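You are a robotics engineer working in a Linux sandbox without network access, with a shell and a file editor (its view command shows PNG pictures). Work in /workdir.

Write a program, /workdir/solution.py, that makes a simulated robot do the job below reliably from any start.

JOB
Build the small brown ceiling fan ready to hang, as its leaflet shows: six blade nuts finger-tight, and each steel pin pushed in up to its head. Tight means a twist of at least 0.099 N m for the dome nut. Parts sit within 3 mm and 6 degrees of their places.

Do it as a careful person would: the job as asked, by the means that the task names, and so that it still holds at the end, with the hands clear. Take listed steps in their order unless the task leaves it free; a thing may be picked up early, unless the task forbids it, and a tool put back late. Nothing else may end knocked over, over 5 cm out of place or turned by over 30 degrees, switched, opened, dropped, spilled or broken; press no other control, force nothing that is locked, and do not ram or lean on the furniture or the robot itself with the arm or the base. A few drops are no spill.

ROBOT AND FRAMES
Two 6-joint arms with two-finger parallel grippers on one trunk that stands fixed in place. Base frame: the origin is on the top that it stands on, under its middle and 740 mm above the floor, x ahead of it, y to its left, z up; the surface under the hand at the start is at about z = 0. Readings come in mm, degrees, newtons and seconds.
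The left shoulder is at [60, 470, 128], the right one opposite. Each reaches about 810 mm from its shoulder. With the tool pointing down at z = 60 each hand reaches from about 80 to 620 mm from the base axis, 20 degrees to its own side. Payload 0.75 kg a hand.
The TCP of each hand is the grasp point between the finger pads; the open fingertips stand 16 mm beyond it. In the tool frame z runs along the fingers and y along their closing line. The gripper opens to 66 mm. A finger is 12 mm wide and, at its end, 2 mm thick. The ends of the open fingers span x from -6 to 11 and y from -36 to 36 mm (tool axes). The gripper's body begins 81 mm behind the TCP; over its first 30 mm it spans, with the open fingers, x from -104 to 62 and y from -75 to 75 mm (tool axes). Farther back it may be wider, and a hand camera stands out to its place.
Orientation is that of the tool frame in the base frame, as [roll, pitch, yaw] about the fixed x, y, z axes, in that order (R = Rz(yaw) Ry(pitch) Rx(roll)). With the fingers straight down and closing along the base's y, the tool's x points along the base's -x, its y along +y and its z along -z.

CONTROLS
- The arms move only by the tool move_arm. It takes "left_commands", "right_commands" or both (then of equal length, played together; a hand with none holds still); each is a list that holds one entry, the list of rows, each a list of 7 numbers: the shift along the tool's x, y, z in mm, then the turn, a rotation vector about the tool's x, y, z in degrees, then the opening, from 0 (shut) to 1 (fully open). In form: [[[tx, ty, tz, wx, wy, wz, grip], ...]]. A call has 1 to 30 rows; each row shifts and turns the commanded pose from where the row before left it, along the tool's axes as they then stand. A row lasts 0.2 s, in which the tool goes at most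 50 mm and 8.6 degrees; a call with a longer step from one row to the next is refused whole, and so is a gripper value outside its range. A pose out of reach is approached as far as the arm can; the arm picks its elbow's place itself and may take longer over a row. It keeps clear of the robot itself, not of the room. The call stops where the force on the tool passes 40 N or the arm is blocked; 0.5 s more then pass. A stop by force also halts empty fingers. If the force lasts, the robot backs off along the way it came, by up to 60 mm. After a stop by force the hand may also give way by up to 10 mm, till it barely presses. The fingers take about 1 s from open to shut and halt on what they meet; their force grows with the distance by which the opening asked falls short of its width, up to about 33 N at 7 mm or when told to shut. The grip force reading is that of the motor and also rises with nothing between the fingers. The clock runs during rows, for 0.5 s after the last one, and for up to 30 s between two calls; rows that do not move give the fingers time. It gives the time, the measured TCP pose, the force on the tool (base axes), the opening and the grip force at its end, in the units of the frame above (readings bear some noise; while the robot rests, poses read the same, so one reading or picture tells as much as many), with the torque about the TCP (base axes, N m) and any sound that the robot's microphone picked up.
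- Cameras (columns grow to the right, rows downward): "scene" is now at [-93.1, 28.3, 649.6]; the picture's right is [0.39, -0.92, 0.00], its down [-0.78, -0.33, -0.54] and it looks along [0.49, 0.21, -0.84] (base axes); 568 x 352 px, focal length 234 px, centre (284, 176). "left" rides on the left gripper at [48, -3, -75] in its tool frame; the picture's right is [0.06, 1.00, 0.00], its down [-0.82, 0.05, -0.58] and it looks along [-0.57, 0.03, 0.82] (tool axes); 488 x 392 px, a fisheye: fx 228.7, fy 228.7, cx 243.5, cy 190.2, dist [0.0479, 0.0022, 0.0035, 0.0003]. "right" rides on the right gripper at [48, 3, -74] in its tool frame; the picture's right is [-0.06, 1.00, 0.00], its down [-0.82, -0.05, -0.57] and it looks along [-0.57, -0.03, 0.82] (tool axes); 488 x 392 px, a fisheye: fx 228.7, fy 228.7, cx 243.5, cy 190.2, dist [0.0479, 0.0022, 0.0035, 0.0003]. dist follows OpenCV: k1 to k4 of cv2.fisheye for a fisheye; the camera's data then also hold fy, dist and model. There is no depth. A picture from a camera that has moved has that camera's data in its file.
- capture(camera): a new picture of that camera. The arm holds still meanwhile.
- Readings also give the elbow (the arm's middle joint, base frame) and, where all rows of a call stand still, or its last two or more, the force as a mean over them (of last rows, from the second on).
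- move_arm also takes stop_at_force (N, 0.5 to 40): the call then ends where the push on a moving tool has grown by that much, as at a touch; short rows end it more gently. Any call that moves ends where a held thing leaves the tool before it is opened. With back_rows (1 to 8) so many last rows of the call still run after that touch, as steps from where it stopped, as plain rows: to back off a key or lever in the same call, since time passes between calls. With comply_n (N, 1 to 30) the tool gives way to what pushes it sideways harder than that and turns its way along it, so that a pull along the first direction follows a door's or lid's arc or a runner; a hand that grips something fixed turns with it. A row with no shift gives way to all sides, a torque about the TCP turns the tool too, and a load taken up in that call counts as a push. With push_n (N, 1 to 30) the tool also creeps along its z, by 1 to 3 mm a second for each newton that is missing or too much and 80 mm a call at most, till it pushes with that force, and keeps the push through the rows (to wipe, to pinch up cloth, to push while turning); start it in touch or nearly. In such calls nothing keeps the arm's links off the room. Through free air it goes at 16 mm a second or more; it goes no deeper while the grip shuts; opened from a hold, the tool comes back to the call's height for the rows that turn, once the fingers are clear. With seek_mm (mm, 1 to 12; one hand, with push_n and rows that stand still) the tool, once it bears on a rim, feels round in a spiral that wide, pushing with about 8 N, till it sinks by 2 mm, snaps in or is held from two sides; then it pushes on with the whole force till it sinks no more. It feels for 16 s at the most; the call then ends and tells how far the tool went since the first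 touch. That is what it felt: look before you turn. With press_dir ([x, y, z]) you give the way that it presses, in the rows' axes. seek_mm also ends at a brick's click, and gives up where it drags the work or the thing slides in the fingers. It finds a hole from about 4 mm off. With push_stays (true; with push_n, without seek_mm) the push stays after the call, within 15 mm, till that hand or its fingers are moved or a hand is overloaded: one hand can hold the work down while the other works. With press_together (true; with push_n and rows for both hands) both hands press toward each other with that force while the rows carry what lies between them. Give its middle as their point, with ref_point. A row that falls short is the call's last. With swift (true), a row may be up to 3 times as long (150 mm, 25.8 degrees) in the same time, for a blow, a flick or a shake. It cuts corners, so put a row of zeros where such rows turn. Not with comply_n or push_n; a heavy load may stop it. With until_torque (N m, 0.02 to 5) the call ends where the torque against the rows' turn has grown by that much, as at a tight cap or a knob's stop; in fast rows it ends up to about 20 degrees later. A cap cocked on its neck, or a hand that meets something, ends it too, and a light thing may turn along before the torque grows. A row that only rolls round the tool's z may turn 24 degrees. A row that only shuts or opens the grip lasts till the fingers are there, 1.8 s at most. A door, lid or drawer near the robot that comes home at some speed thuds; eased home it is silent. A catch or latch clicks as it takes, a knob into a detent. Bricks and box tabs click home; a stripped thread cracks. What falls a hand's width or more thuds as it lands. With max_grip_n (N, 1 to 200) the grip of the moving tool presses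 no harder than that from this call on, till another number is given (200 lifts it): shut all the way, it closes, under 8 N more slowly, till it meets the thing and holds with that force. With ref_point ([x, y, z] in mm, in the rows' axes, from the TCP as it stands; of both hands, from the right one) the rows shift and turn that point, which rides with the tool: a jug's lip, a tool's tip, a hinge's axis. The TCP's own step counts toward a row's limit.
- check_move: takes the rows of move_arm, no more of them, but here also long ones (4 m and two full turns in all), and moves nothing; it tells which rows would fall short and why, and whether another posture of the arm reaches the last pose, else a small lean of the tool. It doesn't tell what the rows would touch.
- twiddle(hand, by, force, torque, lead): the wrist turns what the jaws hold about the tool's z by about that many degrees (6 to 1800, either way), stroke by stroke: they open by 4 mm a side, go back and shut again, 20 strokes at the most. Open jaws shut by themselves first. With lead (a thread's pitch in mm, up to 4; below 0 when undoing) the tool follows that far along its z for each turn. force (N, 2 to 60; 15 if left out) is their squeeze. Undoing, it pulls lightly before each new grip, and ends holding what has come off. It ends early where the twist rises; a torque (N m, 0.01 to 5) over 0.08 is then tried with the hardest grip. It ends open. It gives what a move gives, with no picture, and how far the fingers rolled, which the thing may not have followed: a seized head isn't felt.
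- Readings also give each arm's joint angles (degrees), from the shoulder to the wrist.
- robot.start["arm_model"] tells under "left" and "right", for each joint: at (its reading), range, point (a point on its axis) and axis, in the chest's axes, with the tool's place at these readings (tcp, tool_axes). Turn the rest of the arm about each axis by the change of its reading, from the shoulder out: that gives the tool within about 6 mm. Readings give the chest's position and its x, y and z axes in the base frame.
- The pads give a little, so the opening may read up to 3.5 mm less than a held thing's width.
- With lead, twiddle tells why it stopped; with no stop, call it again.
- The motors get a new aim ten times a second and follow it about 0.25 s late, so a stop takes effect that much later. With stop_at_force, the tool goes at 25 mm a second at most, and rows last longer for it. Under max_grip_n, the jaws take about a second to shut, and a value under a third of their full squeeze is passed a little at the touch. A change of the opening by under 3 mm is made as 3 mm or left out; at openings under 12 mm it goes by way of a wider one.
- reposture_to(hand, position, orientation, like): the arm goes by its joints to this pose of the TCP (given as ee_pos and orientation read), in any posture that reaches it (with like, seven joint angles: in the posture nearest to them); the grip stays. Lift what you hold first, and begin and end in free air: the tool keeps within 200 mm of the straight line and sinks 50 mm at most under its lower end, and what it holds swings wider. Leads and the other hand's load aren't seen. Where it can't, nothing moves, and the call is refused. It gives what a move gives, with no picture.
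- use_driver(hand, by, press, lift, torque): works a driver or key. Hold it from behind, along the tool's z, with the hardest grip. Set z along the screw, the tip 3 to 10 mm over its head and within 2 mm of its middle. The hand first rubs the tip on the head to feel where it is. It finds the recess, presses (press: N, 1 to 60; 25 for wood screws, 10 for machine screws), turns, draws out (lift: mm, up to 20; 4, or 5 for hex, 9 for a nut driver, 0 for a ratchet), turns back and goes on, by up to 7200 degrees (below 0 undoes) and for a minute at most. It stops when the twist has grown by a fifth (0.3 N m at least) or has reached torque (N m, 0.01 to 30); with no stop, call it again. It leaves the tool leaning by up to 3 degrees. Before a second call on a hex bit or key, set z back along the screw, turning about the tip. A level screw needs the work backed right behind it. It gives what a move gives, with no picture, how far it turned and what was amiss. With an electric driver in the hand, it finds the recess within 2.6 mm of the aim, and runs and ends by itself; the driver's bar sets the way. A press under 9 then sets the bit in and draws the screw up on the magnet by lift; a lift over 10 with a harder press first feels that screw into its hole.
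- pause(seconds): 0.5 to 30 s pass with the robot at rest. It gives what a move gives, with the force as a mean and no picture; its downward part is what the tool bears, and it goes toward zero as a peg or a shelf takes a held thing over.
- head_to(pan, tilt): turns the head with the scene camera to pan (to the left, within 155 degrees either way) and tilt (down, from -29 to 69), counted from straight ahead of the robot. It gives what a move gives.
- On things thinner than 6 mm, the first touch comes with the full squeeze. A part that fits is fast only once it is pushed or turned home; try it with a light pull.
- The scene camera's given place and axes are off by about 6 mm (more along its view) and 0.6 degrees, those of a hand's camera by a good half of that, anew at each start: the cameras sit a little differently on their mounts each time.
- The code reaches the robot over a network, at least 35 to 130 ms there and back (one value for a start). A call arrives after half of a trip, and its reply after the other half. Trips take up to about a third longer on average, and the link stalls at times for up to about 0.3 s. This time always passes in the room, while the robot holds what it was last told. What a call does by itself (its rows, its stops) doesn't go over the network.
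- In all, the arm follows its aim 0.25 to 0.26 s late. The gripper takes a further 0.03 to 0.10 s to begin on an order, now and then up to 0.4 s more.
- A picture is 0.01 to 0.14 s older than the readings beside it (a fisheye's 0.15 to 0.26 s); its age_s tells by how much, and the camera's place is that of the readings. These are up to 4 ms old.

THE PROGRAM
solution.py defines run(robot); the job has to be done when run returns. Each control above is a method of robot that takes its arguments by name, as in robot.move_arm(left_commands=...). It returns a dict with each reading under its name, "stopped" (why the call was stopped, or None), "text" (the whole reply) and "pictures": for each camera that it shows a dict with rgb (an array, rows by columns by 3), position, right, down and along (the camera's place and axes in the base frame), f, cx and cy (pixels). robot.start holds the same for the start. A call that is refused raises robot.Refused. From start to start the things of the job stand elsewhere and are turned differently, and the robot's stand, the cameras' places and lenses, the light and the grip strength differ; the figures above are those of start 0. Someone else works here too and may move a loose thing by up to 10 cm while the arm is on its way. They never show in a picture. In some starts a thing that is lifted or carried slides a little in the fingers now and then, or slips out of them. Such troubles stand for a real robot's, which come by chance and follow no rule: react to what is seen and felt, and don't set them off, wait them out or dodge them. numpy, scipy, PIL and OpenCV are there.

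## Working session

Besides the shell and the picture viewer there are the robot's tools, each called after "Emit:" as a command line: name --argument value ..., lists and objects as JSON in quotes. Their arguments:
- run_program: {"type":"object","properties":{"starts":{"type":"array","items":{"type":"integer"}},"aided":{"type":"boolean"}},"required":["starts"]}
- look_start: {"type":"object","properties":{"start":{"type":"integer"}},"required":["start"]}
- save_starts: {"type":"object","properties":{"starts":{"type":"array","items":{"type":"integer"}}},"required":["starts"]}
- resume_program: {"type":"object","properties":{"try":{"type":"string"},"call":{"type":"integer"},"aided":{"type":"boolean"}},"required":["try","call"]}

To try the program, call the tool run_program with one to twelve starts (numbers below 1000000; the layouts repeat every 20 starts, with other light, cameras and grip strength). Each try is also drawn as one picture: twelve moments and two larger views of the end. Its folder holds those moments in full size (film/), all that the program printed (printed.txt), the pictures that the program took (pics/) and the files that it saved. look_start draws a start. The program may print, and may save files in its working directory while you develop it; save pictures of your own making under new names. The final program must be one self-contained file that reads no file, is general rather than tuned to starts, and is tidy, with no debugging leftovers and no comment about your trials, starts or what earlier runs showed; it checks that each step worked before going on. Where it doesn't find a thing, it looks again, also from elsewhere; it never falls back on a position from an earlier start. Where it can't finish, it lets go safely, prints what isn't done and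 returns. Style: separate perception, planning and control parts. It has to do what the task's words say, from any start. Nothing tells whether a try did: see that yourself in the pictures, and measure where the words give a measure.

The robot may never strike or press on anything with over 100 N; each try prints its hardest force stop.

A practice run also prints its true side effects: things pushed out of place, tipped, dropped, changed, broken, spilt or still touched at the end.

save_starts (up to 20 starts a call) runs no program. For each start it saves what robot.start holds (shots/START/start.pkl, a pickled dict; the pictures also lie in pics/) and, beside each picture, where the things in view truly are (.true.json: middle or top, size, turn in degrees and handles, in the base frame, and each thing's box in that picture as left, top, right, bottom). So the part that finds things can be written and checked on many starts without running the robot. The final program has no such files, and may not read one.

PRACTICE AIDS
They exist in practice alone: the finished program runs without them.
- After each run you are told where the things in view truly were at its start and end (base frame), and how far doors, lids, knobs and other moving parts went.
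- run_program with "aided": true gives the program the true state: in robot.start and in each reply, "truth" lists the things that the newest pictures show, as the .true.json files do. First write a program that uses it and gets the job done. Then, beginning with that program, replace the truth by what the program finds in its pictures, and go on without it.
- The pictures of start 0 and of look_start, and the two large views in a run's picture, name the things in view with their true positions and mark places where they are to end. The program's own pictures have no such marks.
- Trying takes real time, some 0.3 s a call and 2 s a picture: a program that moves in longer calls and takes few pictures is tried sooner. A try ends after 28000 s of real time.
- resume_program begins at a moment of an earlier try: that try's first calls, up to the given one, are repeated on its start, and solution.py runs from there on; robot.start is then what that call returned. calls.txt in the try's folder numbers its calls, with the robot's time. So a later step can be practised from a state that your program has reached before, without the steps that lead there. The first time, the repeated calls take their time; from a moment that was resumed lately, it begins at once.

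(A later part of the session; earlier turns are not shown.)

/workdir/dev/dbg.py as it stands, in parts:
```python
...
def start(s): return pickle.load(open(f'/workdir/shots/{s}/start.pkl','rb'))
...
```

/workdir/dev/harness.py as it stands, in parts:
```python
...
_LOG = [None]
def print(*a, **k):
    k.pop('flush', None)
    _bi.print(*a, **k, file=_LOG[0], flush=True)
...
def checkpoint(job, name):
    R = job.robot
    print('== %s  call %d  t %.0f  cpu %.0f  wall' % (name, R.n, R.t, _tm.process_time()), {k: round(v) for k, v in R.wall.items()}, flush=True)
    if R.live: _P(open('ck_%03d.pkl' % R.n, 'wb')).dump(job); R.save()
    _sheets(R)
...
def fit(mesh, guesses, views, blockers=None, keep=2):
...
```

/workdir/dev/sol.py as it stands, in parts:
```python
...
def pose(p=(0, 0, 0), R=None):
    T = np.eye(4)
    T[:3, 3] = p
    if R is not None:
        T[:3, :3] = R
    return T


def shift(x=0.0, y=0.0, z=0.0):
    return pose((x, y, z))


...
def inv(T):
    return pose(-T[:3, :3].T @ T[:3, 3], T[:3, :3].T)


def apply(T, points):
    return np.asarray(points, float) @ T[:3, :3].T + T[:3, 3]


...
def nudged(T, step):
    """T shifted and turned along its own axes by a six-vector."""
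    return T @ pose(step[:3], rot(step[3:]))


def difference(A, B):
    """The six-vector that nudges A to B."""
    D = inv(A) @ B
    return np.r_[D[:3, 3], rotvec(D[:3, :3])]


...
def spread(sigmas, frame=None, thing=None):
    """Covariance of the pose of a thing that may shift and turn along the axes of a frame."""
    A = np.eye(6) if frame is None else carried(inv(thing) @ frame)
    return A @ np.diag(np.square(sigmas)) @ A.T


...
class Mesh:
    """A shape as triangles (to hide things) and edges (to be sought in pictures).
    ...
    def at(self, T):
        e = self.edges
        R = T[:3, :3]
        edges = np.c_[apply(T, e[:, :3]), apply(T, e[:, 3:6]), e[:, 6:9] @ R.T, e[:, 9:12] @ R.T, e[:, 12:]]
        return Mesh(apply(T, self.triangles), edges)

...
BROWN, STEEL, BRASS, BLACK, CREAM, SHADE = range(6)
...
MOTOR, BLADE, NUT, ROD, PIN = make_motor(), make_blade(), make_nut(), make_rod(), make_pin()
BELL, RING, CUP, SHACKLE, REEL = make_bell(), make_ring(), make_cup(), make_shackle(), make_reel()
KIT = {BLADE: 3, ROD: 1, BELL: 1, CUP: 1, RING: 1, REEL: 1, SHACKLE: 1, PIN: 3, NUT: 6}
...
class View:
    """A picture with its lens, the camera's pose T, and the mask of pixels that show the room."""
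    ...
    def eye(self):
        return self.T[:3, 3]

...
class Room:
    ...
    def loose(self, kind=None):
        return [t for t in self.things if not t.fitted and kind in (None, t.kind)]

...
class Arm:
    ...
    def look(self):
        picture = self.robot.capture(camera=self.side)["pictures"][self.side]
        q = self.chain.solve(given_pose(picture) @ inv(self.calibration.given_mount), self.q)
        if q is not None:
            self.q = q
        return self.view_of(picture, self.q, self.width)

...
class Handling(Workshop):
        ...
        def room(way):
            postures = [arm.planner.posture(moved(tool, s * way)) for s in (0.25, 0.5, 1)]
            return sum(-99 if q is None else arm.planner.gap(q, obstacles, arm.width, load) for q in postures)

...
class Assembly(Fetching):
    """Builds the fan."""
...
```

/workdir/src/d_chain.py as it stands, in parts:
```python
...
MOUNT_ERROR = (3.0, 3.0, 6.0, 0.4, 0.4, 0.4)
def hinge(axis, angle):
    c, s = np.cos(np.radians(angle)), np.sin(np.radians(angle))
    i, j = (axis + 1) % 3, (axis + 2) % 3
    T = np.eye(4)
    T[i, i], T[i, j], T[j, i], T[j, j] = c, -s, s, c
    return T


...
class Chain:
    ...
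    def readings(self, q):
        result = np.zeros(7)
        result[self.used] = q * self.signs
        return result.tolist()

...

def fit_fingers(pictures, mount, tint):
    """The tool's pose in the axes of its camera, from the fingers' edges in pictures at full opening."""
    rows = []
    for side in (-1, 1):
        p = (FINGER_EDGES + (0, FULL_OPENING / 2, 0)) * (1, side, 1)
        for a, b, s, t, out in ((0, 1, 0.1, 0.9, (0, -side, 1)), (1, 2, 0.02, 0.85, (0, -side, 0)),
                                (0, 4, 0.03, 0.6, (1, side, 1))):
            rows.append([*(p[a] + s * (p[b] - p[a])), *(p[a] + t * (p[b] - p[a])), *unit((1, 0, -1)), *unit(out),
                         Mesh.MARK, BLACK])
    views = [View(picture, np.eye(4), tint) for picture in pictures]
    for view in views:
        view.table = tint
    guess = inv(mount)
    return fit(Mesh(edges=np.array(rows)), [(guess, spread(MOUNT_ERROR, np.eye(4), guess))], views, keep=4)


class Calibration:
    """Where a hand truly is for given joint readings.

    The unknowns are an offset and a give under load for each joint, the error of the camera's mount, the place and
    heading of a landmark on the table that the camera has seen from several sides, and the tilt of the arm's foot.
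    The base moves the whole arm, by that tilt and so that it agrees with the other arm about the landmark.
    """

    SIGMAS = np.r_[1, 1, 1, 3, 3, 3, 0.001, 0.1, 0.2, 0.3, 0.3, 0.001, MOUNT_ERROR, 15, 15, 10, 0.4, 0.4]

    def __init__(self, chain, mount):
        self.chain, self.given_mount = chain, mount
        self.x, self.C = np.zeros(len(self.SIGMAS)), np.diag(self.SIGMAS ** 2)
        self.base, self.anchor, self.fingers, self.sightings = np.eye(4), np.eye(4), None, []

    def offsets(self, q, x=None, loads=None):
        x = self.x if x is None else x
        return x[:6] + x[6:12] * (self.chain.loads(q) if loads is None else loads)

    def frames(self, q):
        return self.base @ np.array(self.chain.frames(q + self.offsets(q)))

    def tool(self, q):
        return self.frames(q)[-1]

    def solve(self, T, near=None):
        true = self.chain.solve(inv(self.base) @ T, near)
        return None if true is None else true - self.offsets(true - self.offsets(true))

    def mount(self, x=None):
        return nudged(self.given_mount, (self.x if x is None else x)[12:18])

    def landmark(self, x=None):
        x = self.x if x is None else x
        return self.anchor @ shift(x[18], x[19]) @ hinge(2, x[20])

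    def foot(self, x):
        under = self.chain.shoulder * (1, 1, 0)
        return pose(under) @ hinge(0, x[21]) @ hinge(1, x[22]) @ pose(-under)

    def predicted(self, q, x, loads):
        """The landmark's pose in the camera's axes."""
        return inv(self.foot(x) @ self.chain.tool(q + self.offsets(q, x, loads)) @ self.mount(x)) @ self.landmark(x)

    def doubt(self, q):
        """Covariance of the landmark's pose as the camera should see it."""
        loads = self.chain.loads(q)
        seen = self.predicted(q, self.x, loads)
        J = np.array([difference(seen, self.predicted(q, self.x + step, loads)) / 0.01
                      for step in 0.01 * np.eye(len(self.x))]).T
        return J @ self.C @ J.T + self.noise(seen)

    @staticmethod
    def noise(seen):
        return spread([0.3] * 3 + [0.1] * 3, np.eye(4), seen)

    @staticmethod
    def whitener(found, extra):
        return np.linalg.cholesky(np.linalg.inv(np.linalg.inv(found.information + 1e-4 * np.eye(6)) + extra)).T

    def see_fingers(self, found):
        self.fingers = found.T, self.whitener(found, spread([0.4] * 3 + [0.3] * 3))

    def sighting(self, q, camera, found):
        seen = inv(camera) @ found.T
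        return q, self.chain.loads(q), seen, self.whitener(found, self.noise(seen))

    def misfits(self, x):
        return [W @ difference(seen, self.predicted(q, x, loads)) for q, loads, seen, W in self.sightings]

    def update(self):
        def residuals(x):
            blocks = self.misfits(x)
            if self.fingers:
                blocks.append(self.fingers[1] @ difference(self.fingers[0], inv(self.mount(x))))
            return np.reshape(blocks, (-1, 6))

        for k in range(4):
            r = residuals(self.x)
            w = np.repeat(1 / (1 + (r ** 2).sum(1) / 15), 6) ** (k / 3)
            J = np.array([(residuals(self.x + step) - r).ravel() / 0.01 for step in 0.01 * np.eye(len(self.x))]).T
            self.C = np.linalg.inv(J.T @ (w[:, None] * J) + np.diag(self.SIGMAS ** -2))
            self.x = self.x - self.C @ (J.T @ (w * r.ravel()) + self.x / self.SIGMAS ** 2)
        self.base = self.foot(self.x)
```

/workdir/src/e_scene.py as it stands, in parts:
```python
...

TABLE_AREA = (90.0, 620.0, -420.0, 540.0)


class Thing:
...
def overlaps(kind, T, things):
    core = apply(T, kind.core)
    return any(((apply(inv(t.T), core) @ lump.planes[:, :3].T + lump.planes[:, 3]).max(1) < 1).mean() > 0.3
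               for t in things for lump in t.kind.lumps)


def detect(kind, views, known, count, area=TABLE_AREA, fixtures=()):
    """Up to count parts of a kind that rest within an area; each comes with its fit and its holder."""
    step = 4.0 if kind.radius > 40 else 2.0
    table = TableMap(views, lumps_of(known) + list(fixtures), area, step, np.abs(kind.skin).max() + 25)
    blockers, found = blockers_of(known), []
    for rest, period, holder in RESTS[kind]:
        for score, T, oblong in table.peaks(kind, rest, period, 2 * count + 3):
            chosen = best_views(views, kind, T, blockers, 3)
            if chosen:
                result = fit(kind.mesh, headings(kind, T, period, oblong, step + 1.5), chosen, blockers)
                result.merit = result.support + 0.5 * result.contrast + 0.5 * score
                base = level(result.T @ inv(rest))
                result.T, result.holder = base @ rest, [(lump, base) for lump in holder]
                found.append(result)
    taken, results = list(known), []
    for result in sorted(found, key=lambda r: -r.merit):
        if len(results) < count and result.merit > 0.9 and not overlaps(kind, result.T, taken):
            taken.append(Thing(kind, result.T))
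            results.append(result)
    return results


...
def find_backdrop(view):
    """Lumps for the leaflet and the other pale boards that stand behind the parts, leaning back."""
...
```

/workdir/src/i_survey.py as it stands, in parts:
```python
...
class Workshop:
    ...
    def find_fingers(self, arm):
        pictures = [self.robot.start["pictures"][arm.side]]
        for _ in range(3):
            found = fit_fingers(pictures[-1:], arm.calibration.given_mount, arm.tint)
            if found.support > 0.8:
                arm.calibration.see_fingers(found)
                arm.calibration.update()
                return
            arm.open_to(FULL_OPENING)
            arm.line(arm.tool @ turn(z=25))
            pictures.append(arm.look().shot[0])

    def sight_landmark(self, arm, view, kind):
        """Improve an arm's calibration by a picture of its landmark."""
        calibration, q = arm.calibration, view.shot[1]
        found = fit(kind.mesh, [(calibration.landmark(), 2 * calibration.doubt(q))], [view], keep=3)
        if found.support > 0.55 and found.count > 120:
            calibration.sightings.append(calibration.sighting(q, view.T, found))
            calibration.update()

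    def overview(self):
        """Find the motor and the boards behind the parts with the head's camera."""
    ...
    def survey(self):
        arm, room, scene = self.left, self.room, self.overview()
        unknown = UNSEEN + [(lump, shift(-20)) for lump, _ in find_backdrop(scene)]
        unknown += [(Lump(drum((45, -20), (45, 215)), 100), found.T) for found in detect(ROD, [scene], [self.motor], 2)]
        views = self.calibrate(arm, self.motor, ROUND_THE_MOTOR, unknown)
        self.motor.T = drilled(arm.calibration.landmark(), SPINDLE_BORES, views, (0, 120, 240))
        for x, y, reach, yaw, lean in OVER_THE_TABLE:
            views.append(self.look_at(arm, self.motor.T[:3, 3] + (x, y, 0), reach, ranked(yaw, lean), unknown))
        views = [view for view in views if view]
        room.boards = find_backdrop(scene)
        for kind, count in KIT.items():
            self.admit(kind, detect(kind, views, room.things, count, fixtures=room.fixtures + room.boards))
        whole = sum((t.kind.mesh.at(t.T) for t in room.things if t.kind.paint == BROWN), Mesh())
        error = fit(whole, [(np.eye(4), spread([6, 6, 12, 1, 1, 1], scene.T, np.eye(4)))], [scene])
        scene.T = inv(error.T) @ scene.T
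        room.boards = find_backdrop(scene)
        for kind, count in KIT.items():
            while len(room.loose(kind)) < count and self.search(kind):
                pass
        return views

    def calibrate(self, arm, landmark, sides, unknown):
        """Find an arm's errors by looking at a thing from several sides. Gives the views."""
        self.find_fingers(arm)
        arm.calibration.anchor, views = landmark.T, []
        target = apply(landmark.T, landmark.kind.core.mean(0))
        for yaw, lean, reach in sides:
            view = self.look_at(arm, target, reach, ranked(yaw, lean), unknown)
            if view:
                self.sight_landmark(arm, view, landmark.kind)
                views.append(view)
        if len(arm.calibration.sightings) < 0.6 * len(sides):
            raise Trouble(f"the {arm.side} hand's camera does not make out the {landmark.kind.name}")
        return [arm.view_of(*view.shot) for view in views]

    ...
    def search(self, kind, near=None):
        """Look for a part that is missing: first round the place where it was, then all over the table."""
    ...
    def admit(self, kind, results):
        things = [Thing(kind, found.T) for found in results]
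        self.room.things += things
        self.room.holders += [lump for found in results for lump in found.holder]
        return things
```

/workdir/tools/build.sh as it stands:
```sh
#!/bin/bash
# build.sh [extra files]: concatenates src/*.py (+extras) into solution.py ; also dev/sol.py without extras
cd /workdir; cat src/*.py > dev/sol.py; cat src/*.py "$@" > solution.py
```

```bash
cd /workdir && cat dev/x2.py; for r in 012 013 014 015 016 017; do echo "=== $r"; sed -n '/^RESUME = (/,$p' runs/${r}_start0/solution.py | grep -v "^$" | cut -c1-220 | sed -n '/def experiment/,$p'; done
```

```text
class Joint:
    def __init__(self, kind, host, seat, period, way, depth, tip, play):
        self.kind, self.host, self.seat, self.period, self.way, self.depth, self.tip, self.play = kind, host, seat, period, way, depth, np.array(tip, float), play
def pin_joint(host, z): return Joint(PIN, host, shift(0, 14, z) @ turn(x=90), 0, EY, PIN_LENGTH, (0, 0, PIN_LENGTH), spread([.3,.3,1,1,1,.1]))
def sleeve(kind, z, bore): return Joint(kind, ROD, shift(z=z), 0, EZ, ROD_LENGTH - z, (0, 0, bore), spread([.7,.7,.3,1,1,.1]))
SOCKET = spread([.3,.3,.2,.8,.8,4], shift(z=14), np.eye(4))
JOINTS = [Joint(ROD, MOTOR, shift(z=COLLAR), 180, EZ, 28, (0,0,0), SOCKET), pin_joint(ROD, 15), sleeve(BELL, -13, 49), sleeve(RING, 53, 0), sleeve(CUP, 65, 0),
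          Joint(SHACKLE, ROD, shift(z=162), 180, EZ, 28, (0,0,0), SOCKET), pin_joint(SHACKLE, 15),
          Joint(REEL, SHACKLE, shift(z=50) @ turn(x=90), 0, EZ, 26, (0,0,0), spread([.4,.4,.7,1,1,.1])), pin_joint(SHACKLE, 50)]
NAME={ROD:'rod',PIN:'pin',BELL:'bell',RING:'ring',CUP:'cup',SHACKLE:'shackle',REEL:'reel'}
class Job(Handling):
    def see_host(self, host, view):
        T = self.see_fan(view)
        if host is self.motor: return T
        guess = T @ inv(self.motor.T) @ host.T
        C = host.play + spread([0.5] * 3 + [0.12] * 3, view.T, guess)
        found = fit(host.kind.mesh, [(guess, C)], [view], blockers_of(self.room.others(host)))
        return found.T if found.support > 0.45 else guess
    def mount(self, joint):
        arm, kind = self.left, joint.kind
        host = [t for t in self.room.things if t.fitted and t.kind is joint.host][0]
        for t in self.room.loose(kind):
            plan = plan_transfer(arm.planner, kind, Place(t.T, kind.period), [Place(host.T @ joint.seat, joint.period, (joint.depth + 16) * joint.way)], self.room.obstacles([t]), arm.q)
            if plan: break
        else: raise Trouble('no plan for ' + kind.name)
        a, b = plan
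        print('plan',kind.name,'lean',angle_between(a.tool[:3,2],-EZ),angle_between(b.tool[:3,2],-EZ),'heading',heading(a.tool[:3,2]),heading(b.tool[:3,2]),'point',a.grasp.point,'costs',a.cost,b.cost, 'q', arm.planner.posture(b.tool))
        seat = inv(host.T) @ b.T
        self.take(arm, t, a); state(arm, 'taken'); print('in hand', difference(inv(a.grasp.T), arm.hold.T)); truth(self, NAME[kind]); print('     mine', t.middle)
        checkpoint(self, kind.name + ' taken')
        way = host.T[:3, :3] @ joint.way
        def see():
            view = arm.look(); self.see_held(arm, view)
            goal = self.see_host(host, view) @ seat
            miss = apply(t.T, joint.tip) - apply(goal, joint.tip)
            print('   miss', miss, 'turn', rotvec(t.T[:3,:3] @ goal[:3,:3].T), 'mine', t.middle); truth(self, NAME[kind], 90); truth(self, 'motor'); 
            if host is not self.motor: truth(self, NAME[host.kind], 90)
            return goal, miss
        self.go_to(arm, moved(host.T @ seat, (joint.depth + 16) * way) @ inv(arm.hold.T))
        goal, miss = see()
        for _ in range(3):
            self.poise(arm, goal, (joint.depth + 4) * way, joint.tip)
            goal, miss = see()
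            if np.linalg.norm(miss - way * (miss @ way)) < 1.1: break
        checkpoint(self, kind.name + ' poised')
        d = joint.depth - joint.tip[2] * (kind is BELL)
        for short in ((d - 7, d - 18, 8, -1) if kind is PIN else (d - 7, -1)):
            print('advance', short, self.advance(arm, goal, way, short, 3 if short < 0 and d < 50 or kind is PIN else 6)); state(arm); goal, miss = see()
            if miss @ way > short + 4.5: raise Trouble('stuck')
        checkpoint(self, kind.name + ' in')
        self.let_go(arm); t.fitted = True; t.T = host.T @ joint.seat
        A = carried(inv(joint.seat)); t.play = joint.play + (A @ host.play @ A.T if host is not self.motor else 0)
        view = arm.look(); H = self.see_host(host, view)
        f = fit(kind.mesh, [(H @ joint.seat, joint.play + spread([0,0,3,0,0,0]))], [view], blockers_of(self.room.others(t))); print('seated', difference(H @ joint.seat, f.T)); truth(self, None, 90); truth(self, 'motor')
        checkpoint(self, kind.name + ' on')
def experiment(R, job):
    if job is None:
        job = Job(R); job.survey(); job.step = 0
        for t in job.room.things: print(t.kind.name, t.middle)
        checkpoint(job, 'surveyed')
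    while job.step < len(JOINTS):
        job.step += 1
        job.mount(JOINTS[job.step - 1])
=== 012
def experiment(R, job):
    arm=job.left
    arm.line(moved(arm.tool,40*EZ))
    def step(d,rest,text=''):
        q=arm.q.copy(); arm.send([arm.aim+np.array(d,float)] if np.any(d) else [],rest=rest)
        print(text,rest,'d',np.array(d,float),'dq',arm.q-q,'lag',arm.aim-arm.q, 'joints',np.array(arm.reply['left_joint angles']))
    Z=[0]*6
    for r in (1,1,1,1,4,4,4,10,10): step(Z,r,'still')
    q=arm.q.copy(); arm.note(R.pause(seconds=2)); print('pause',arm.q-q)
    for sgn in (1,-1):
        for k in range(12): step(sgn*np.array([.1,.2,.15,.1,.1,.1]),0,'all')
        for k in range(2): step(Z,1,'still')
    for sgn in (1,-1):
        for k in range(10): step(sgn*np.array([0,0,0,0,.12,0]),0,'j5')
    for sgn in (1,-1):
        for k in range(8): step(sgn*np.array([0,.3,0,0,0,0]),0,'j2')
=== 013
def experiment(R, job):
    arm=job.left
    arm.line(moved(arm.tool,40*EZ))
    A=arm.aim.copy()
    for name,d,prof in (('a',np.array([.8,1.5,1.1,1.1,1.1,1.1]),[1,0]),('b',np.array([.8,1.5,1.1,1.1,1.1,1.1]),[1,1,0]),('c',np.array([1,2.,1.5,1.5,1.5,1.5]),[1,1,.5,0]),('d',-np.array([.8,1.5,1.1,1.1,1.1,1.1]),[1,1,0]))
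        lags=[]
        for k in range(10):
            a=A+0.07*k*np.array([1,1,1,1,1,1])
            arm.send([a-d*p for p in prof],rest=0); lags.append(a-arm.q)
            print(name,k,lags[-1])
        print(name,'mean',np.mean(lags,0),'sd',np.std(lags,0))
        q=arm.q.copy(); arm.note(R.pause(seconds=1)); print('pause',arm.q-q)
=== 014
def experiment(R, job):
    arm=job.left; room=job.room; M=job.motor.T
    blade=[t for t in room.things if t.kind is BLADE and t.fitted][0]
    seat=M@stud_pairs()[0]
    blade.T=seat@shift(19.5)@turn(y=9)@shift(-19.5)
    nut=min((t for t in room.things if t.kind is NUT),key=lambda t:-t.T[1,3])
    place=Place(seat@shift(0,STUD_SIDE,14),0,25*EZ)
    a,b=plan_transfer(arm.planner,NUT,Place(nut.T,60),[place],room.obstacles([nut]),arm.q)
    job.take(arm,nut,a); state(arm,'taken'); truth(job,'nut'); print(arm.hold.T, nut.middle)
    job.go_to(arm,moved(b.T,b.way)@inv(arm.hold.T))
    goal=job.align(arm,b.T,b.way); state(arm,'aligned'); truth(job,'nut')
    job.poise(arm,goal,5*EZ,(0,0,0)); state(arm,'poised'); print(difference(goal,arm.tool@arm.hold.T))
    v=arm.look(); job.see_held(arm,v); job.see_fan(arm,v); truth(job,'nut')
    job.goal=goal
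    checkpoint(job,'nut poised')
    print(job.advance(arm,goal,(EZ,-3))); state(arm); print(difference(goal,arm.tool@arm.hold.T))
    v=arm.look(); job.see_held(arm,v); truth(job,'nut')
    checkpoint(job,'nut down')
    for k in range(2):
        arm.note(R.twiddle(hand='left',by=1800,lead=1.25,torque=0.15)); state(arm,'twiddled'); print(R.t)
        v=arm.look(); job.see_fan(arm,v); truth(job,'nut'); truth(job,'blade')
        checkpoint(job,'twiddled')
=== 015
def experiment(R, job):
    arm=job.left; print(arm.q, arm.chain.limits, arm.chain.signs)
    print(R.start['truth'][0])
    roll(arm, 150-arm.q[5], first=0.0, max_grip_n=6); state(arm,'first'); show(job)
    for k in range(9):
        roll(arm,-300,first=21/66); state(arm,'back')
        z=max(86.5-(k+0.6)*1.04+1.5, 81.0)+16
        if arm.tool[2,3]>z+1.2:
            arm.line(moved(arm.tool,(0,0,z-arm.tool[2,3])),3); state(arm,'lowered')
        roll(arm,300,first=0.0,until_torque=0.06); state(arm,'turned'); print(R.t, arm.q); show(job)
        checkpoint(job,'stroke')
        if arm.reply['stopped'] or arm.q[5]<140: break
=== 016
def experiment(R, job):
    arm=job.left
    for k in range(6):
        roll(arm,-150-arm.q[5],first=21/66); state(arm,'back')
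        if k==1:
            arm.aim=arm.chain.solve(moved(arm.chain.tool(arm.aim),(0,0,-2.5)),arm.aim); rows=[[0,0,2.5,0,0,0,arm.grip]]
            arm.note(R.move_arm(left_commands=[rows])); state(arm,'lowered')
        roll(arm,300,first=0.0,until_torque=0.06); state(arm,'turned'); print(R.t, arm.q); show(job)
        checkpoint(job,'stroke')
        if arm.reply['stopped'] or arm.q[5]<140: break
    arm.open_to(0,max_grip_n=200); state(arm,'hard')
    for tq in (0.1,0.15,0.2):
        roll(arm,45,rate=1.5,until_torque=tq); state(arm,'tightened'); print(R.t, arm.q); show(job)
        checkpoint(job,'tight')
=== 017
def experiment(R, job):
    arm=job.left
    roll(arm,-150-arm.q[5],first=21/66); state(arm,'back')
    roll(arm,300,rate=12,first=0.0,until_torque=0.04); state(arm,'turned'); print(R.t, arm.q); show(job)
    roll(arm,-120-8,first=23/66); state(arm,'back')
    v=arm.look(); 
    G=shift(273.3,127.8,78.4)@turn(z=-141)
    f=fit(NUT.mesh,[on_table(G,2,10,0.3,0.1)],[v]); print(f.T[:3,3], heading(f.T[:3,0]), heading(arm.tool[:3,0]))
    tool=pose(f.T[:3,3]+(0,0,2.0),pointing(heading(-arm.tool[:3,0])))@shift(-4,0,-16)
    arm.line(moved(tool,(0,0,2)),3); print(arm.settle(tool,(0,0,12),EZ,0.7)); state(arm,'set'); arm.relax()
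    arm.open_to(0,max_grip_n=200); state(arm,'hard'); show(job)
    checkpoint(job,'gripped')
    for k in range(10):
        arm.note(R.move_arm(left_commands=[[[0,0,0,0,0,1.0,0]]+[[0]*7]*4])); arm.aim=arm.aim+np.eye(6)[5]; state(arm,'step'); print(arm.q)
        if k%2: show(job)
```

```bash
cd /workdir && for r in 017 018; do cat runs/${r}_start0/printed.txt runs/${r}_start0/log.txt 2>/dev/null | cut -c1-200 | grep -v "motor\|blade" | head -70; done; sed -n 1,45p runs/015_start0/printed.txt | cut -c1-220 | grep -v "motor\|blade"
```

```text
   @113 back tool [271.86 124.81  99.43] width 20.9 gripF 0.0 F [-0.2, 0.7, 0.2] Tq [0.03, 0.03, -0.01] lag [ 0.1  -0.44 -0.04  0.16  0.26 -0.65]
   #114 move_arm: stopped in row 24 (left hand): the torque grew by the amount asked; the commanded pose is now the measured one
   @114 turned tool [273.74 125.66  99.55] width 13.0 gripF 7.2 F [1.1, -0.6, 0.9] Tq [-0.04, 0.02, 0.04] lag [0. 0. 0. 0. 0. 0.]
233.3 [-58.45  15.01  94.9    0.17  75.52 108.81]
        dome nut [266.0, 126.0, 86.0] -135.0 0
   @116 back tool [273.65 125.8   99.69] width 22.9 gripF 0.0 F [0.1, 0.2, -0.9] Tq [0.04, 0.02, 0.0] lag [ 0.04  0.03 -0.03 -0.07 -0.04 -0.16]
   #117 experiment s0.66 n119 c0.74  moved(tool axes) [-2.39 -1.   -0.34 -0.65 -0.62 12.11]
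[274.14 126.71  78.56] -153.1470862209112 142.52747713148665
   settle 2 calls -> 0.66
0.6571119559536266
   @120 set tool [277.7  123.98  97.88] width 22.9 gripF 0.1 F [-0.7, -0.4, 1.0] Tq [0.03, -0.01, -0.01] lag [-0.01  0.25 -0.03 -0.    0.23 -0.11]
   @122 hard tool [277.21 123.99  97.56] width 12.5 gripF 33.1 F [-2.1, 1.6, 0.3] Tq [-0.09, -0.12, -0.08] lag [-0.01 -0.48  0.04  0.15 -0.13 -0.46]
        dome nut [266.0, 126.0, 86.0] -134.0 0
== gripped  call 123  t 243  cpu 1  wall {'move_arm': 21, 'capture': 5}
   @124 step tool [277.19 123.87  97.57] width 12.2 gripF 33.5 F [-1.4, 1.4, 0.3] Tq [-0.07, 0.0, -0.03] lag [ 0.11 -0.47  0.04 -0.09 -0.11  0.24]
[-57.78  13.38  97.63  -0.69  70.68 -17.6 ]
   @125 step tool [277.2  123.88  97.56] width 12.2 gripF 32.5 F [-2.1, 2.1, -0.1] Tq [-0.21, -0.05, -0.05] lag [ 0.07 -0.52  0.11  0.   -0.2   0.07]
[-57.73  13.43  97.56  -0.78  70.78 -16.42]
        dome nut [266.0, 126.0, 86.0] -131.0 0
   @127 step tool [277.19 123.87  97.66] width 12.2 gripF 33.4 F [-1.3, 1.6, 0.7] Tq [-0.19, 0.0, 0.06] lag [ 0.12 -0.54  0.15 -0.12 -0.27  0.56]
[-57.79  13.44  97.52  -0.66  70.84 -15.92]
   @128 step tool [277.2  123.88  97.56] width 12.2 gripF 33.2 F [0.6, -1.4, 0.4] Tq [-0.12, -0.08, 0.04] lag [ 0.04 -0.52  0.1   0.06 -0.19  0.62]
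[-57.71  13.42  97.57  -0.84  70.76 -14.98]
        dome nut [266.0, 126.0, 86.0] -131.0 0
   @130 step tool [277.1  123.78  97.66] width 12.2 gripF 32.9 F [0.4, -0.6, 0.2] Tq [-0.12, -0.07, 0.05] lag [ 0.03 -0.51  0.12  0.12 -0.21  0.29]
[-57.7   13.42  97.56  -0.9   70.78 -13.65]
   @131 step tool [277.09 123.78  97.66] width 12.2 gripF 32.4 F [0.2, -1.9, -1.0] Tq [-0.02, 0.12, 0.08] lag [ 0.08 -0.53  0.14  0.01 -0.24  0.99]
[-57.75  13.43  97.53  -0.78  70.81 -13.34]
        dome nut [266.0, 126.0, 86.0] -133.0 0
   @133 step tool [276.99 123.78  97.55] width 12.2 gripF 33.0 F [-1.0, -1.9, 0.1] Tq [-0.09, -0.05, -0.01] lag [ 0.07 -0.52  0.11  0.07 -0.21  0.65]
[-57.73  13.43  97.56  -0.84  70.79 -12.01]
   @134 step tool [277.   123.68  97.55] width 12.2 gripF 33.7 F [0.0, -1.1, -0.5] Tq [-0.13, -0.04, -0.02] lag [ 0.05 -0.54  0.13  0.13 -0.22  0.31]
[-57.71  13.44  97.54  -0.9   70.79 -10.67]
        dome nut [266.0, 126.0, 86.0] -135.0 0
   @136 step tool [276.89 123.67  97.55] width 12.2 gripF 33.4 F [0.7, -2.0, 0.0] Tq [-0.02, 0.02, 0.07] lag [ 0.11 -0.54  0.14  0.01 -0.24  1.01]
[-57.78  13.45  97.53  -0.79  70.82 -10.37]
   @137 step tool [276.89 123.68  97.55] width 12.2 gripF 32.8 F [0.6, 0.2, 0.9] Tq [0.01, -0.05, 0.05] lag [ 0.08 -0.54  0.14  0.07 -0.24  0.76]
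[-57.75  13.45  97.53  -0.85  70.81  -9.12]
        dome nut [266.0, 126.0, 86.0] -136.0 0
calls 138 t 260.2 cpu 1 {'move_arm': 42, 'capture': 12}
   @124 step -10.8 tool [276.9  123.88  97.45] width 12.2 gripF 33.1 F [-0.9, -0.8, 0.0] Tq [-0.21, -0.01, 0.05] lag [ 0.04 -0.51  0.06  0.13 -0.18  0.4 ]
   @125 step -9.0 tool [276.79 123.78  97.45] width 12.2 gripF 33.2 F [-0.6, -0.3, 0.8] Tq [-0.05, -0.11, 0.15] lag [ 0.09 -0.53  0.1   0.07 -0.22  0.67]
        dome nut [266.0, 126.0, 86.0] -137.0 0
   @127 step -7.3 tool [276.48 123.66  97.56] width 12.2 gripF 33.1 F [0.4, -1.0, -0.3] Tq [-0.09, 0.0, 0.15] lag [ 0.17 -0.46  0.02  0.   -0.13  0.97]
   @128 step -5.2 tool [276.39 123.67  97.66] width 12.2 gripF 33.6 F [-1.0, 0.4, -0.2] Tq [-0.09, -0.04, 0.06] lag [ 0.11 -0.45  0.02  0.15 -0.15  0.87]
        dome nut [266.0, 126.0, 86.0] -140.0 0
   @130 step -3.5 tool [276.28 123.57  97.66] width 12.2 gripF 33.1 F [-0.3, -0.6, -0.6] Tq [-0.12, 0.04, 0.11] lag [ 0.16 -0.47  0.05  0.09 -0.19  1.14]
   @131 step -1.5 tool [276.18 123.57  97.65] width 12.2 gripF 33.2 F [-0.7, -1.7, 0.1] Tq [-0.17, 0.02, 0.1] lag [ 0.15 -0.48  0.06  0.13 -0.21  1.12]
        dome nut [266.0, 126.0, 86.0] -143.0 0
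   @133 step -0.0 tool [275.98 123.46  97.65] width 12.2 gripF 32.6 F [-2.1, 0.8, -0.8] Tq [-0.15, -0.05, 0.18] lag [ 0.2  -0.49  0.07  0.08 -0.24  1.69]
   @134 step 2.1 tool [275.87 123.25  97.75] width 12.2 gripF 32.7 F [-1.1, -1.2, 0.3] Tq [-0.05, 0.11, 0.17] lag [ 0.27 -0.52  0.14  0.01 -0.3   1.57]
        dome nut [266.0, 126.0, 86.0] -146.0 0
   @136 step 4.1 tool [275.77 123.16  97.75] width 12.2 gripF 32.7 F [-1.0, 0.1, -1.1] Tq [-0.07, 0.02, 0.16] lag [ 0.21 -0.48  0.09  0.16 -0.23  1.57]
   @137 step 5.8 tool [275.67 123.15  97.75] width 12.2 gripF 33.2 F [-1.9, -0.6, 0.6] Tq [-0.09, -0.04, 0.23] lag [ 0.25 -0.49  0.1   0.1  -0.26  1.83]
        dome nut [266.0, 126.0, 86.0] -149.0 0
   @139 step 7.8 tool [275.57 123.16  97.76] width 12.2 gripF 32.4 F [-1.2, -0.4, 0.4] Tq [-0.05, 0.14, 0.25] lag [ 0.24 -0.45  0.04  0.16 -0.18  1.8 ]
   @140 step 9.6 tool [275.46 123.15  97.76] width 12.2 gripF 33.0 F [-0.4, -1.7, 0.1] Tq [-0.26, -0.1, 0.29] lag [ 0.28 -0.45  0.05  0.1  -0.21  2.06]
        dome nut [266.0, 126.0, 86.0] -152.0 0
   @142 step 11.9 tool [275.37 123.07  97.74] width 12.5 gripF 33.3 F [-1.5, -0.1, -0.1] Tq [-0.1, -0.14, 0.27] lag [ 0.19 -0.51  0.13  0.34 -0.32  1.79]
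   @143 step 13.5 tool [275.37 122.96  97.74] width 12.5 gripF 33.0 F [-1.5, -0.8, 0.0] Tq [-0.16, -0.03, 0.33] lag [ 0.21 -0.49  0.1   0.31 -0.24  2.12]
        dome nut [266.0, 126.0, 86.0] -155.0 0
   @145 step 15.4 tool [275.16 122.86  97.74] width 12.5 gripF 33.4 F [-1.1, -2.0, 0.6] Tq [0.1, 0.0, 0.33] lag [ 0.22 -0.52  0.14  0.34 -0.32  2.22]
   @146 step 17.4 tool [275.06 122.96  97.73] width 12.5 gripF 32.8 F [-1.1, -0.9, 0.7] Tq [-0.13, -0.01, 0.31] lag [ 0.26 -0.52  0.14  0.28 -0.35  2.28]
        dome nut [266.0, 126.0, 86.0] -156.0 0
   @148 step 19.6 tool [274.96 122.76  97.73] width 12.8 gripF 33.2 F [-0.6, 0.2, 0.2] Tq [-0.07, -0.01, 0.29] lag [ 0.26 -0.52  0.15  0.33 -0.33  2.06]
   @149 step 21.4 tool [274.85 122.76  97.74] width 12.8 gripF 33.1 F [-2.4, -0.3, -0.7] Tq [-0.12, -0.02, 0.28] lag [ 0.28 -0.48  0.08  0.31 -0.25  2.19]
        dome nut [266.0, 126.0, 86.0] -157.0 0
   @151 step 23.7 tool [274.75 123.26  97.63] width 13.0 gripF 33.2 F [-3.2, 1.5, -0.5] Tq [-0.21, -0.16, 0.24] lag [ 0.25 -0.45  0.02  0.33 -0.29  1.95]
   @152 step 26.0 tool [274.64 123.06  97.54] width 13.3 gripF 33.2 F [-2.0, -1.8, 2.1] Tq [0.14, 0.08, 0.25] lag [ 0.29 -0.45 -0.01  0.3  -0.22  1.61]
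        dome nut [266.0, 127.0, 86.0] -158.0 0
   @154 step 27.7 tool [274.44 123.16  97.63] width 13.3 gripF 33.2 F [-3.5, 1.6, -0.6] Tq [-0.1, -0.12, 0.25] lag [ 0.29 -0.45  0.02  0.33 -0.32  1.99]
   @155 step 29.7 tool [274.34 122.96  97.53] width 13.3 gripF 32.9 F [-1.8, -1.3, 2.4] Tq [0.11, 0.05, 0.24] lag [ 0.33 -0.45 -0.    0.31 -0.25  1.93]
        dome nut [266.0, 127.0, 86.0] -159.0 0
calls 156 t 285.0 cpu 1 {'move_arm': 73, 'capture': 17}
[-58.5   14.66  94.26   0.29  76.92  32.62] [[-175.  175.]
 [-104.   70.]
 [   2.  178.]
 [-175.  175.]
 [-105.  126.]
 [-175.  175.]] [-1.  1.  1. -1.  1. -1.]
   @91 first tool [273.77 127.4  104.8 ] width 12.8 gripF 6.8 F [-0.1, 2.6, 1.8] Tq [0.0, 0.02, 0.01] lag [-0.17 -0.45 -0.01  0.03 -0.12  0.09]
        dome nut [267.0, 127.0, 94.0] 123.0 0
   @93 back tool [273.2  125.   105.05] width 20.9 gripF 0.1 F [1.0, -0.4, 2.2] Tq [0.13, 0.07, -0.03] lag [ 0.03 -0.47  0.09  0.13  0.24 -0.38]
   @94 lowered tool [273.7  123.88 104.58] width 20.9 gripF 0.2 F [0.4, -0.5, 1.6] Tq [0.13, 0.03, -0.04] lag [ 0.03 -0.42  0.48 -0.01 -0.04  0.11]
   @95 turned tool [275.27 125.69 102.47] width 13.0 gripF 6.0 F [-0.4, 1.7, -0.4] Tq [0.0, 0.01, -0.01] lag [-0.32 -0.45  0.09  0.01  0.35  0.26]
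172.7 [-58.31  14.82  94.58   0.24  75.8  150.17]
        dome nut [267.0, 126.0, 93.0] -176.0 0
== stroke  call 96  t 173  cpu 1  wall {'move_arm': 14, 'capture': 3}
   @97 back tool [272.89 124.6  102.26] width 21.2 gripF 0.0 F [0.8, -1.6, 0.2] Tq [0.04, 0.08, 0.01] lag [ 0.01 -0.45  0.04  0.12  0.32 -0.43]
   @98 turned tool [274.25 125.78 101.76] width 12.8 gripF 7.1 F [0.0, 1.9, -0.2] Tq [-0.13, -0.07, 0.0] lag [-0.13 -0.45 -0.06 -0.13  0.4   0.68]
182.4 [-58.49  14.82  94.73   0.39  75.76 149.75]
        dome nut [267.0, 126.0, 92.0] -117.0 0
== stroke  call 99  t 182  cpu 1  wall {'move_arm': 21, 'capture': 5}
   @100 back tool [272.28 124.4  102.05] width 20.9 gripF 0.0 F [0.4, 0.4, -0.1] Tq [0.07, 0.02, 0.0] lag [ 0.06 -0.47  0.03  0.2   0.3  -0.5 ]
   @101 turned tool [274.96 125.39 102.17] width 12.8 gripF 6.3 F [0.9, 0.4, -0.5] Tq [0.01, 0.01, 0.01] lag [-0.26 -0.48  0.08  0.03  0.39  0.41]
190.6 [-58.36  14.86  94.59   0.23  75.76 150.02]
        dome nut [267.0, 126.0, 90.0] -57.0 0
== stroke  call 102  t 191  cpu 1  wall {'move_arm': 26, 'capture': 6}
   @103 back tool [272.38 123.9  102.26] width 20.9 gripF 0.0 F [0.4, 0.6, 0.0] Tq [-0.03, -0.01, -0.04] lag [ 0.06 -0.49  0.1   0.26  0.33 -0.52]
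   @104 lowered tool [272.67 123.01  99.95] width 20.9 gripF 0.1 F [-0.8, -0.5, 2.9] Tq [0.08, -0.01, 0.01] lag [-0.    0.04  0.48  0.07 -0.1   0.17]
   @105 turned tool [275.85 124.92  97.16] width 12.8 gripF 7.2 F [1.5, 0.5, 1.8] Tq [-0.05, -0.02, 0.0] lag [-0.45 -0.11  0.15 -0.1   0.44  0.37]
202.0 [-58.23  15.28  94.98   0.1   74.85 150.59]
        dome nut [267.0, 125.0, 89.0] 3.0 0
== stroke  call 106  t 202  cpu 1  wall {'move_arm': 35, 'capture': 7}
   @107 back tool [274.18 124.23  98.14] width 20.9 gripF 0.1 F [1.2, -1.5, 6.9] Tq [0.16, 0.08, -0.04] lag [-0.19 -0.14  0.37 -0.1   0.02 -0.46]
   #108 move_arm: stopped in row 1 (left hand): the torque grew by the amount asked; the commanded pose is now the measured one
   @108 turned tool [273.77 123.93  97.93] width 19.4 gripF 6.4 F [-0.3, -1.5, 3.4] Tq [-0.06, -0.07, 0.03] lag [0. 0. 0. 0. 0. 0.]
207.3 [ -58.52   15.32   94.76    0.03   75.25 -149.3 ]
```

```bash
cd /workdir && python - <<'P'
s=open('src/d_chain.py').read()
old=s[s.index("class Calibration:"):]
new='''class Calibration:
    """Where a hand truly is for given joint readings.

    The unknowns are an offset for each joint, the error of the camera's mount, the place and heading of a landmark
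    on the table that the camera has seen from several sides, and the tilt of the arm's foot. The base moves the
    whole arm, by that tilt and so that it agrees with the other arm about the landmark.
    """

    SIGMAS = np.r_[1, 1, 1, 3, 3, 3, MOUNT_ERROR, 15, 15, 10, 0.4, 0.4]

    def __init__(self, chain, mount):
        self.chain, self.given_mount = chain, mount
        self.x, self.C = np.zeros(len(self.SIGMAS)), np.diag(self.SIGMAS ** 2)
        self.base, self.anchor, self.fingers, self.sightings = np.eye(4), np.eye(4), None, []

    def frames(self, q):
        return self.base @ np.array(self.chain.frames(q + self.x[:6]))

    def tool(self, q):
        return self.frames(q)[-1]

    def solve(self, T, near=None):
        true = self.chain.solve(inv(self.base) @ T, near)
        return None if true is None else true - self.x[:6]

    def mount(self, x=None):
        return nudged(self.given_mount, (self.x if x is None else x)[6:12])

    def landmark(self, x=None):
        x = self.x if x is None else x
        return self.anchor @ shift(x[12], x[13]) @ hinge(2, x[14])

    def foot(self, x):
        under = self.chain.shoulder * (1, 1, 0)
        return pose(under) @ hinge(0, x[15]) @ hinge(1, x[16]) @ pose(-under)

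    def predicted(self, q, x):
        """The landmark's pose in the camera's axes."""
        return inv(self.foot(x) @ self.chain.tool(q + x[:6]) @ self.mount(x)) @ self.landmark(x)

    def doubt(self, q):
        """Covariance of the landmark's pose as the camera should see it."""
        seen = self.predicted(q, self.x)
        J = np.array([difference(seen, self.predicted(q, self.x + step)) / 0.01
                      for step in 0.01 * np.eye(len(self.x))]).T
        return J @ self.C @ J.T + self.noise(seen)

    @staticmethod
    def noise(seen):
        return spread([0.3] * 3 + [0.1] * 3, np.eye(4), seen)

    @staticmethod
    def whitener(found, extra):
        return np.linalg.cholesky(np.linalg.inv(np.linalg.inv(found.information + 1e-4 * np.eye(6)) + extra)).T

    def see_fingers(self, found):
        self.fingers = found.T, self.whitener(found, spread([0.4] * 3 + [0.3] * 3))
        self.update()

    def see_landmark(self, q, camera, found):
        seen = inv(camera) @ found.T
        self.sightings.append((q, seen, self.whitener(found, self.noise(seen))))
        self.update()

    def residuals(self, x):
        blocks = [W @ difference(seen, self.predicted(q, x)) for q, seen, W in self.sightings]
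        if self.fingers:
            blocks.append(self.fingers[1] @ difference(self.fingers[0], inv(self.mount(x))))
        return np.array(blocks)

    def update(self):
        for k in range(4):
            r = self.residuals(self.x)
            w = np.repeat(1 / (1 + (r ** 2).sum(1) / 15), 6) ** (k / 3)
            J = np.array([(self.residuals(self.x + step) - r).ravel() / 0.01 for step in 0.01 * np.eye(len(self.x))]).T
            self.C = np.linalg.inv(J.T @ (w[:, None] * J) + np.diag(self.SIGMAS ** -2))
            self.x = self.x - self.C @ (J.T @ (w * r.ravel()) + self.x / self.SIGMAS ** 2)
        self.base = self.foot(self.x)
'''
s=s.replace(old,new); open('src/d_chain.py','w').write(s)

s=open('src/i_survey.py').read()
s=s.replace('''                arm.calibration.see_fingers(found)
                arm.calibration.update()
                return
''','''                return arm.calibration.see_fingers(found)
''')
s=s.replace('''        pictures = [self.robot.start["pictures"][arm.side]]
        for _ in range(3):
            found = fit_fingers(pictures[-1:], arm''','''        picture = self.robot.start["pictures"][arm.side]
        for _ in range(3):
            found = fit_fingers(picture, arm''')
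s=s.replace("pictures.append(arm.look().shot[0])","picture = arm.look().shot[0]")
s=s.replace('''            calibration.sightings.append(calibration.sighting(q, view.T, found))
            calibration.update()
''','''            calibration.see_landmark(q, view.T, found)
''')
old=s[s.index("        room.boards = find_backdrop(scene)\n        for kind, count in KIT"):s.index("    def calibrate(")]
s=s.replace(old,'''        for kind, count in KIT.items():
            if kind.paint != BROWN and not room.boards:
                room.boards = find_backdrop(self.trued(scene))
            self.admit(kind, detect(kind, views, room.things, count, fixtures=room.fixtures + room.boards))
        for kind, count in KIT.items():
            while len(room.loose(kind)) < count and self.search(kind):
                pass
        return views

    def trued(self, view):
        """The head's view, with its pose set right by the things that are known."""
        whole = sum((t.kind.mesh.at(t.T) for t in self.room.things), Mesh())
        error = fit(whole, [(np.eye(4), spread([6, 6, 12, 1, 1, 1], view.T, np.eye(4)))], [view])
        view.T = inv(error.T) @ view.T
        return view

''')
s=s.replace("        arm, room, scene = self.left, self.room, self.overview()\n","        arm, room = self.left, self.room\n        room.things, room.holders, room.boards = [], [], []\n        scene = self.overview()\n")
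open('src/i_survey.py','w').write(s)

s=open('src/d_chain.py').read()
s=s.replace("def fit_fingers(pictures, mount, tint):","def fit_fingers(picture, mount, tint):").replace("edges in pictures at full","edges in a picture at full")
s=s.replace('''    views = [View(picture, np.eye(4), tint) for picture in pictures]
    for view in views:
        view.table = tint
    guess = inv(mount)
''','''    view, guess = View(picture, np.eye(4), tint), inv(mount)
    view.table = tint
''').replace("guess))], views, keep=4)","guess))], [view], keep=4)")
open('src/d_chain.py','w').write(s)

s=open('src/e_scene.py').read()
s=s.replace("TABLE_AREA = (90.0, 620.0, -420.0, 540.0)\n","TABLE_AREA = (90.0, 620.0, -420.0, 540.0)\nLEAST_MERIT = {PIN: 1.25, NUT: 1.15, SHACKLE: 0.8}\n")
s=s.replace("if len(results) < count and result.merit > 0.9 and not overlaps(kind, result.T, taken):","if len(results) < count and result.merit > LEAST_MERIT.get(kind, 0.95) and not overlaps(kind, result.T, taken):")
open('src/e_scene.py','w').write(s)
P
cat > dev/x_survey.py <<'P'
def experiment(R, job):
    job = Assembly(R)
    job.survey()
    checkpoint(job, 'surveyed')
P
cat >> dev/harness.py <<'P'
_detect0 = detect
def detect(kind, *a, **k):
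    r = _detect0(kind, *a, **k)
    if _LOG[0]: print('detect', kind.name, ' '.join('(%d,%d)m%.2f' % (*apply(f.T, kind.middle)[:2], f.merit) for f in r))
    return r
P
tools/build.sh dev/harness.py dev/x_survey.py && python -c "
exec(open('/workdir/dev/dbg.py').read())" && echo ok
```

```text
ok
```

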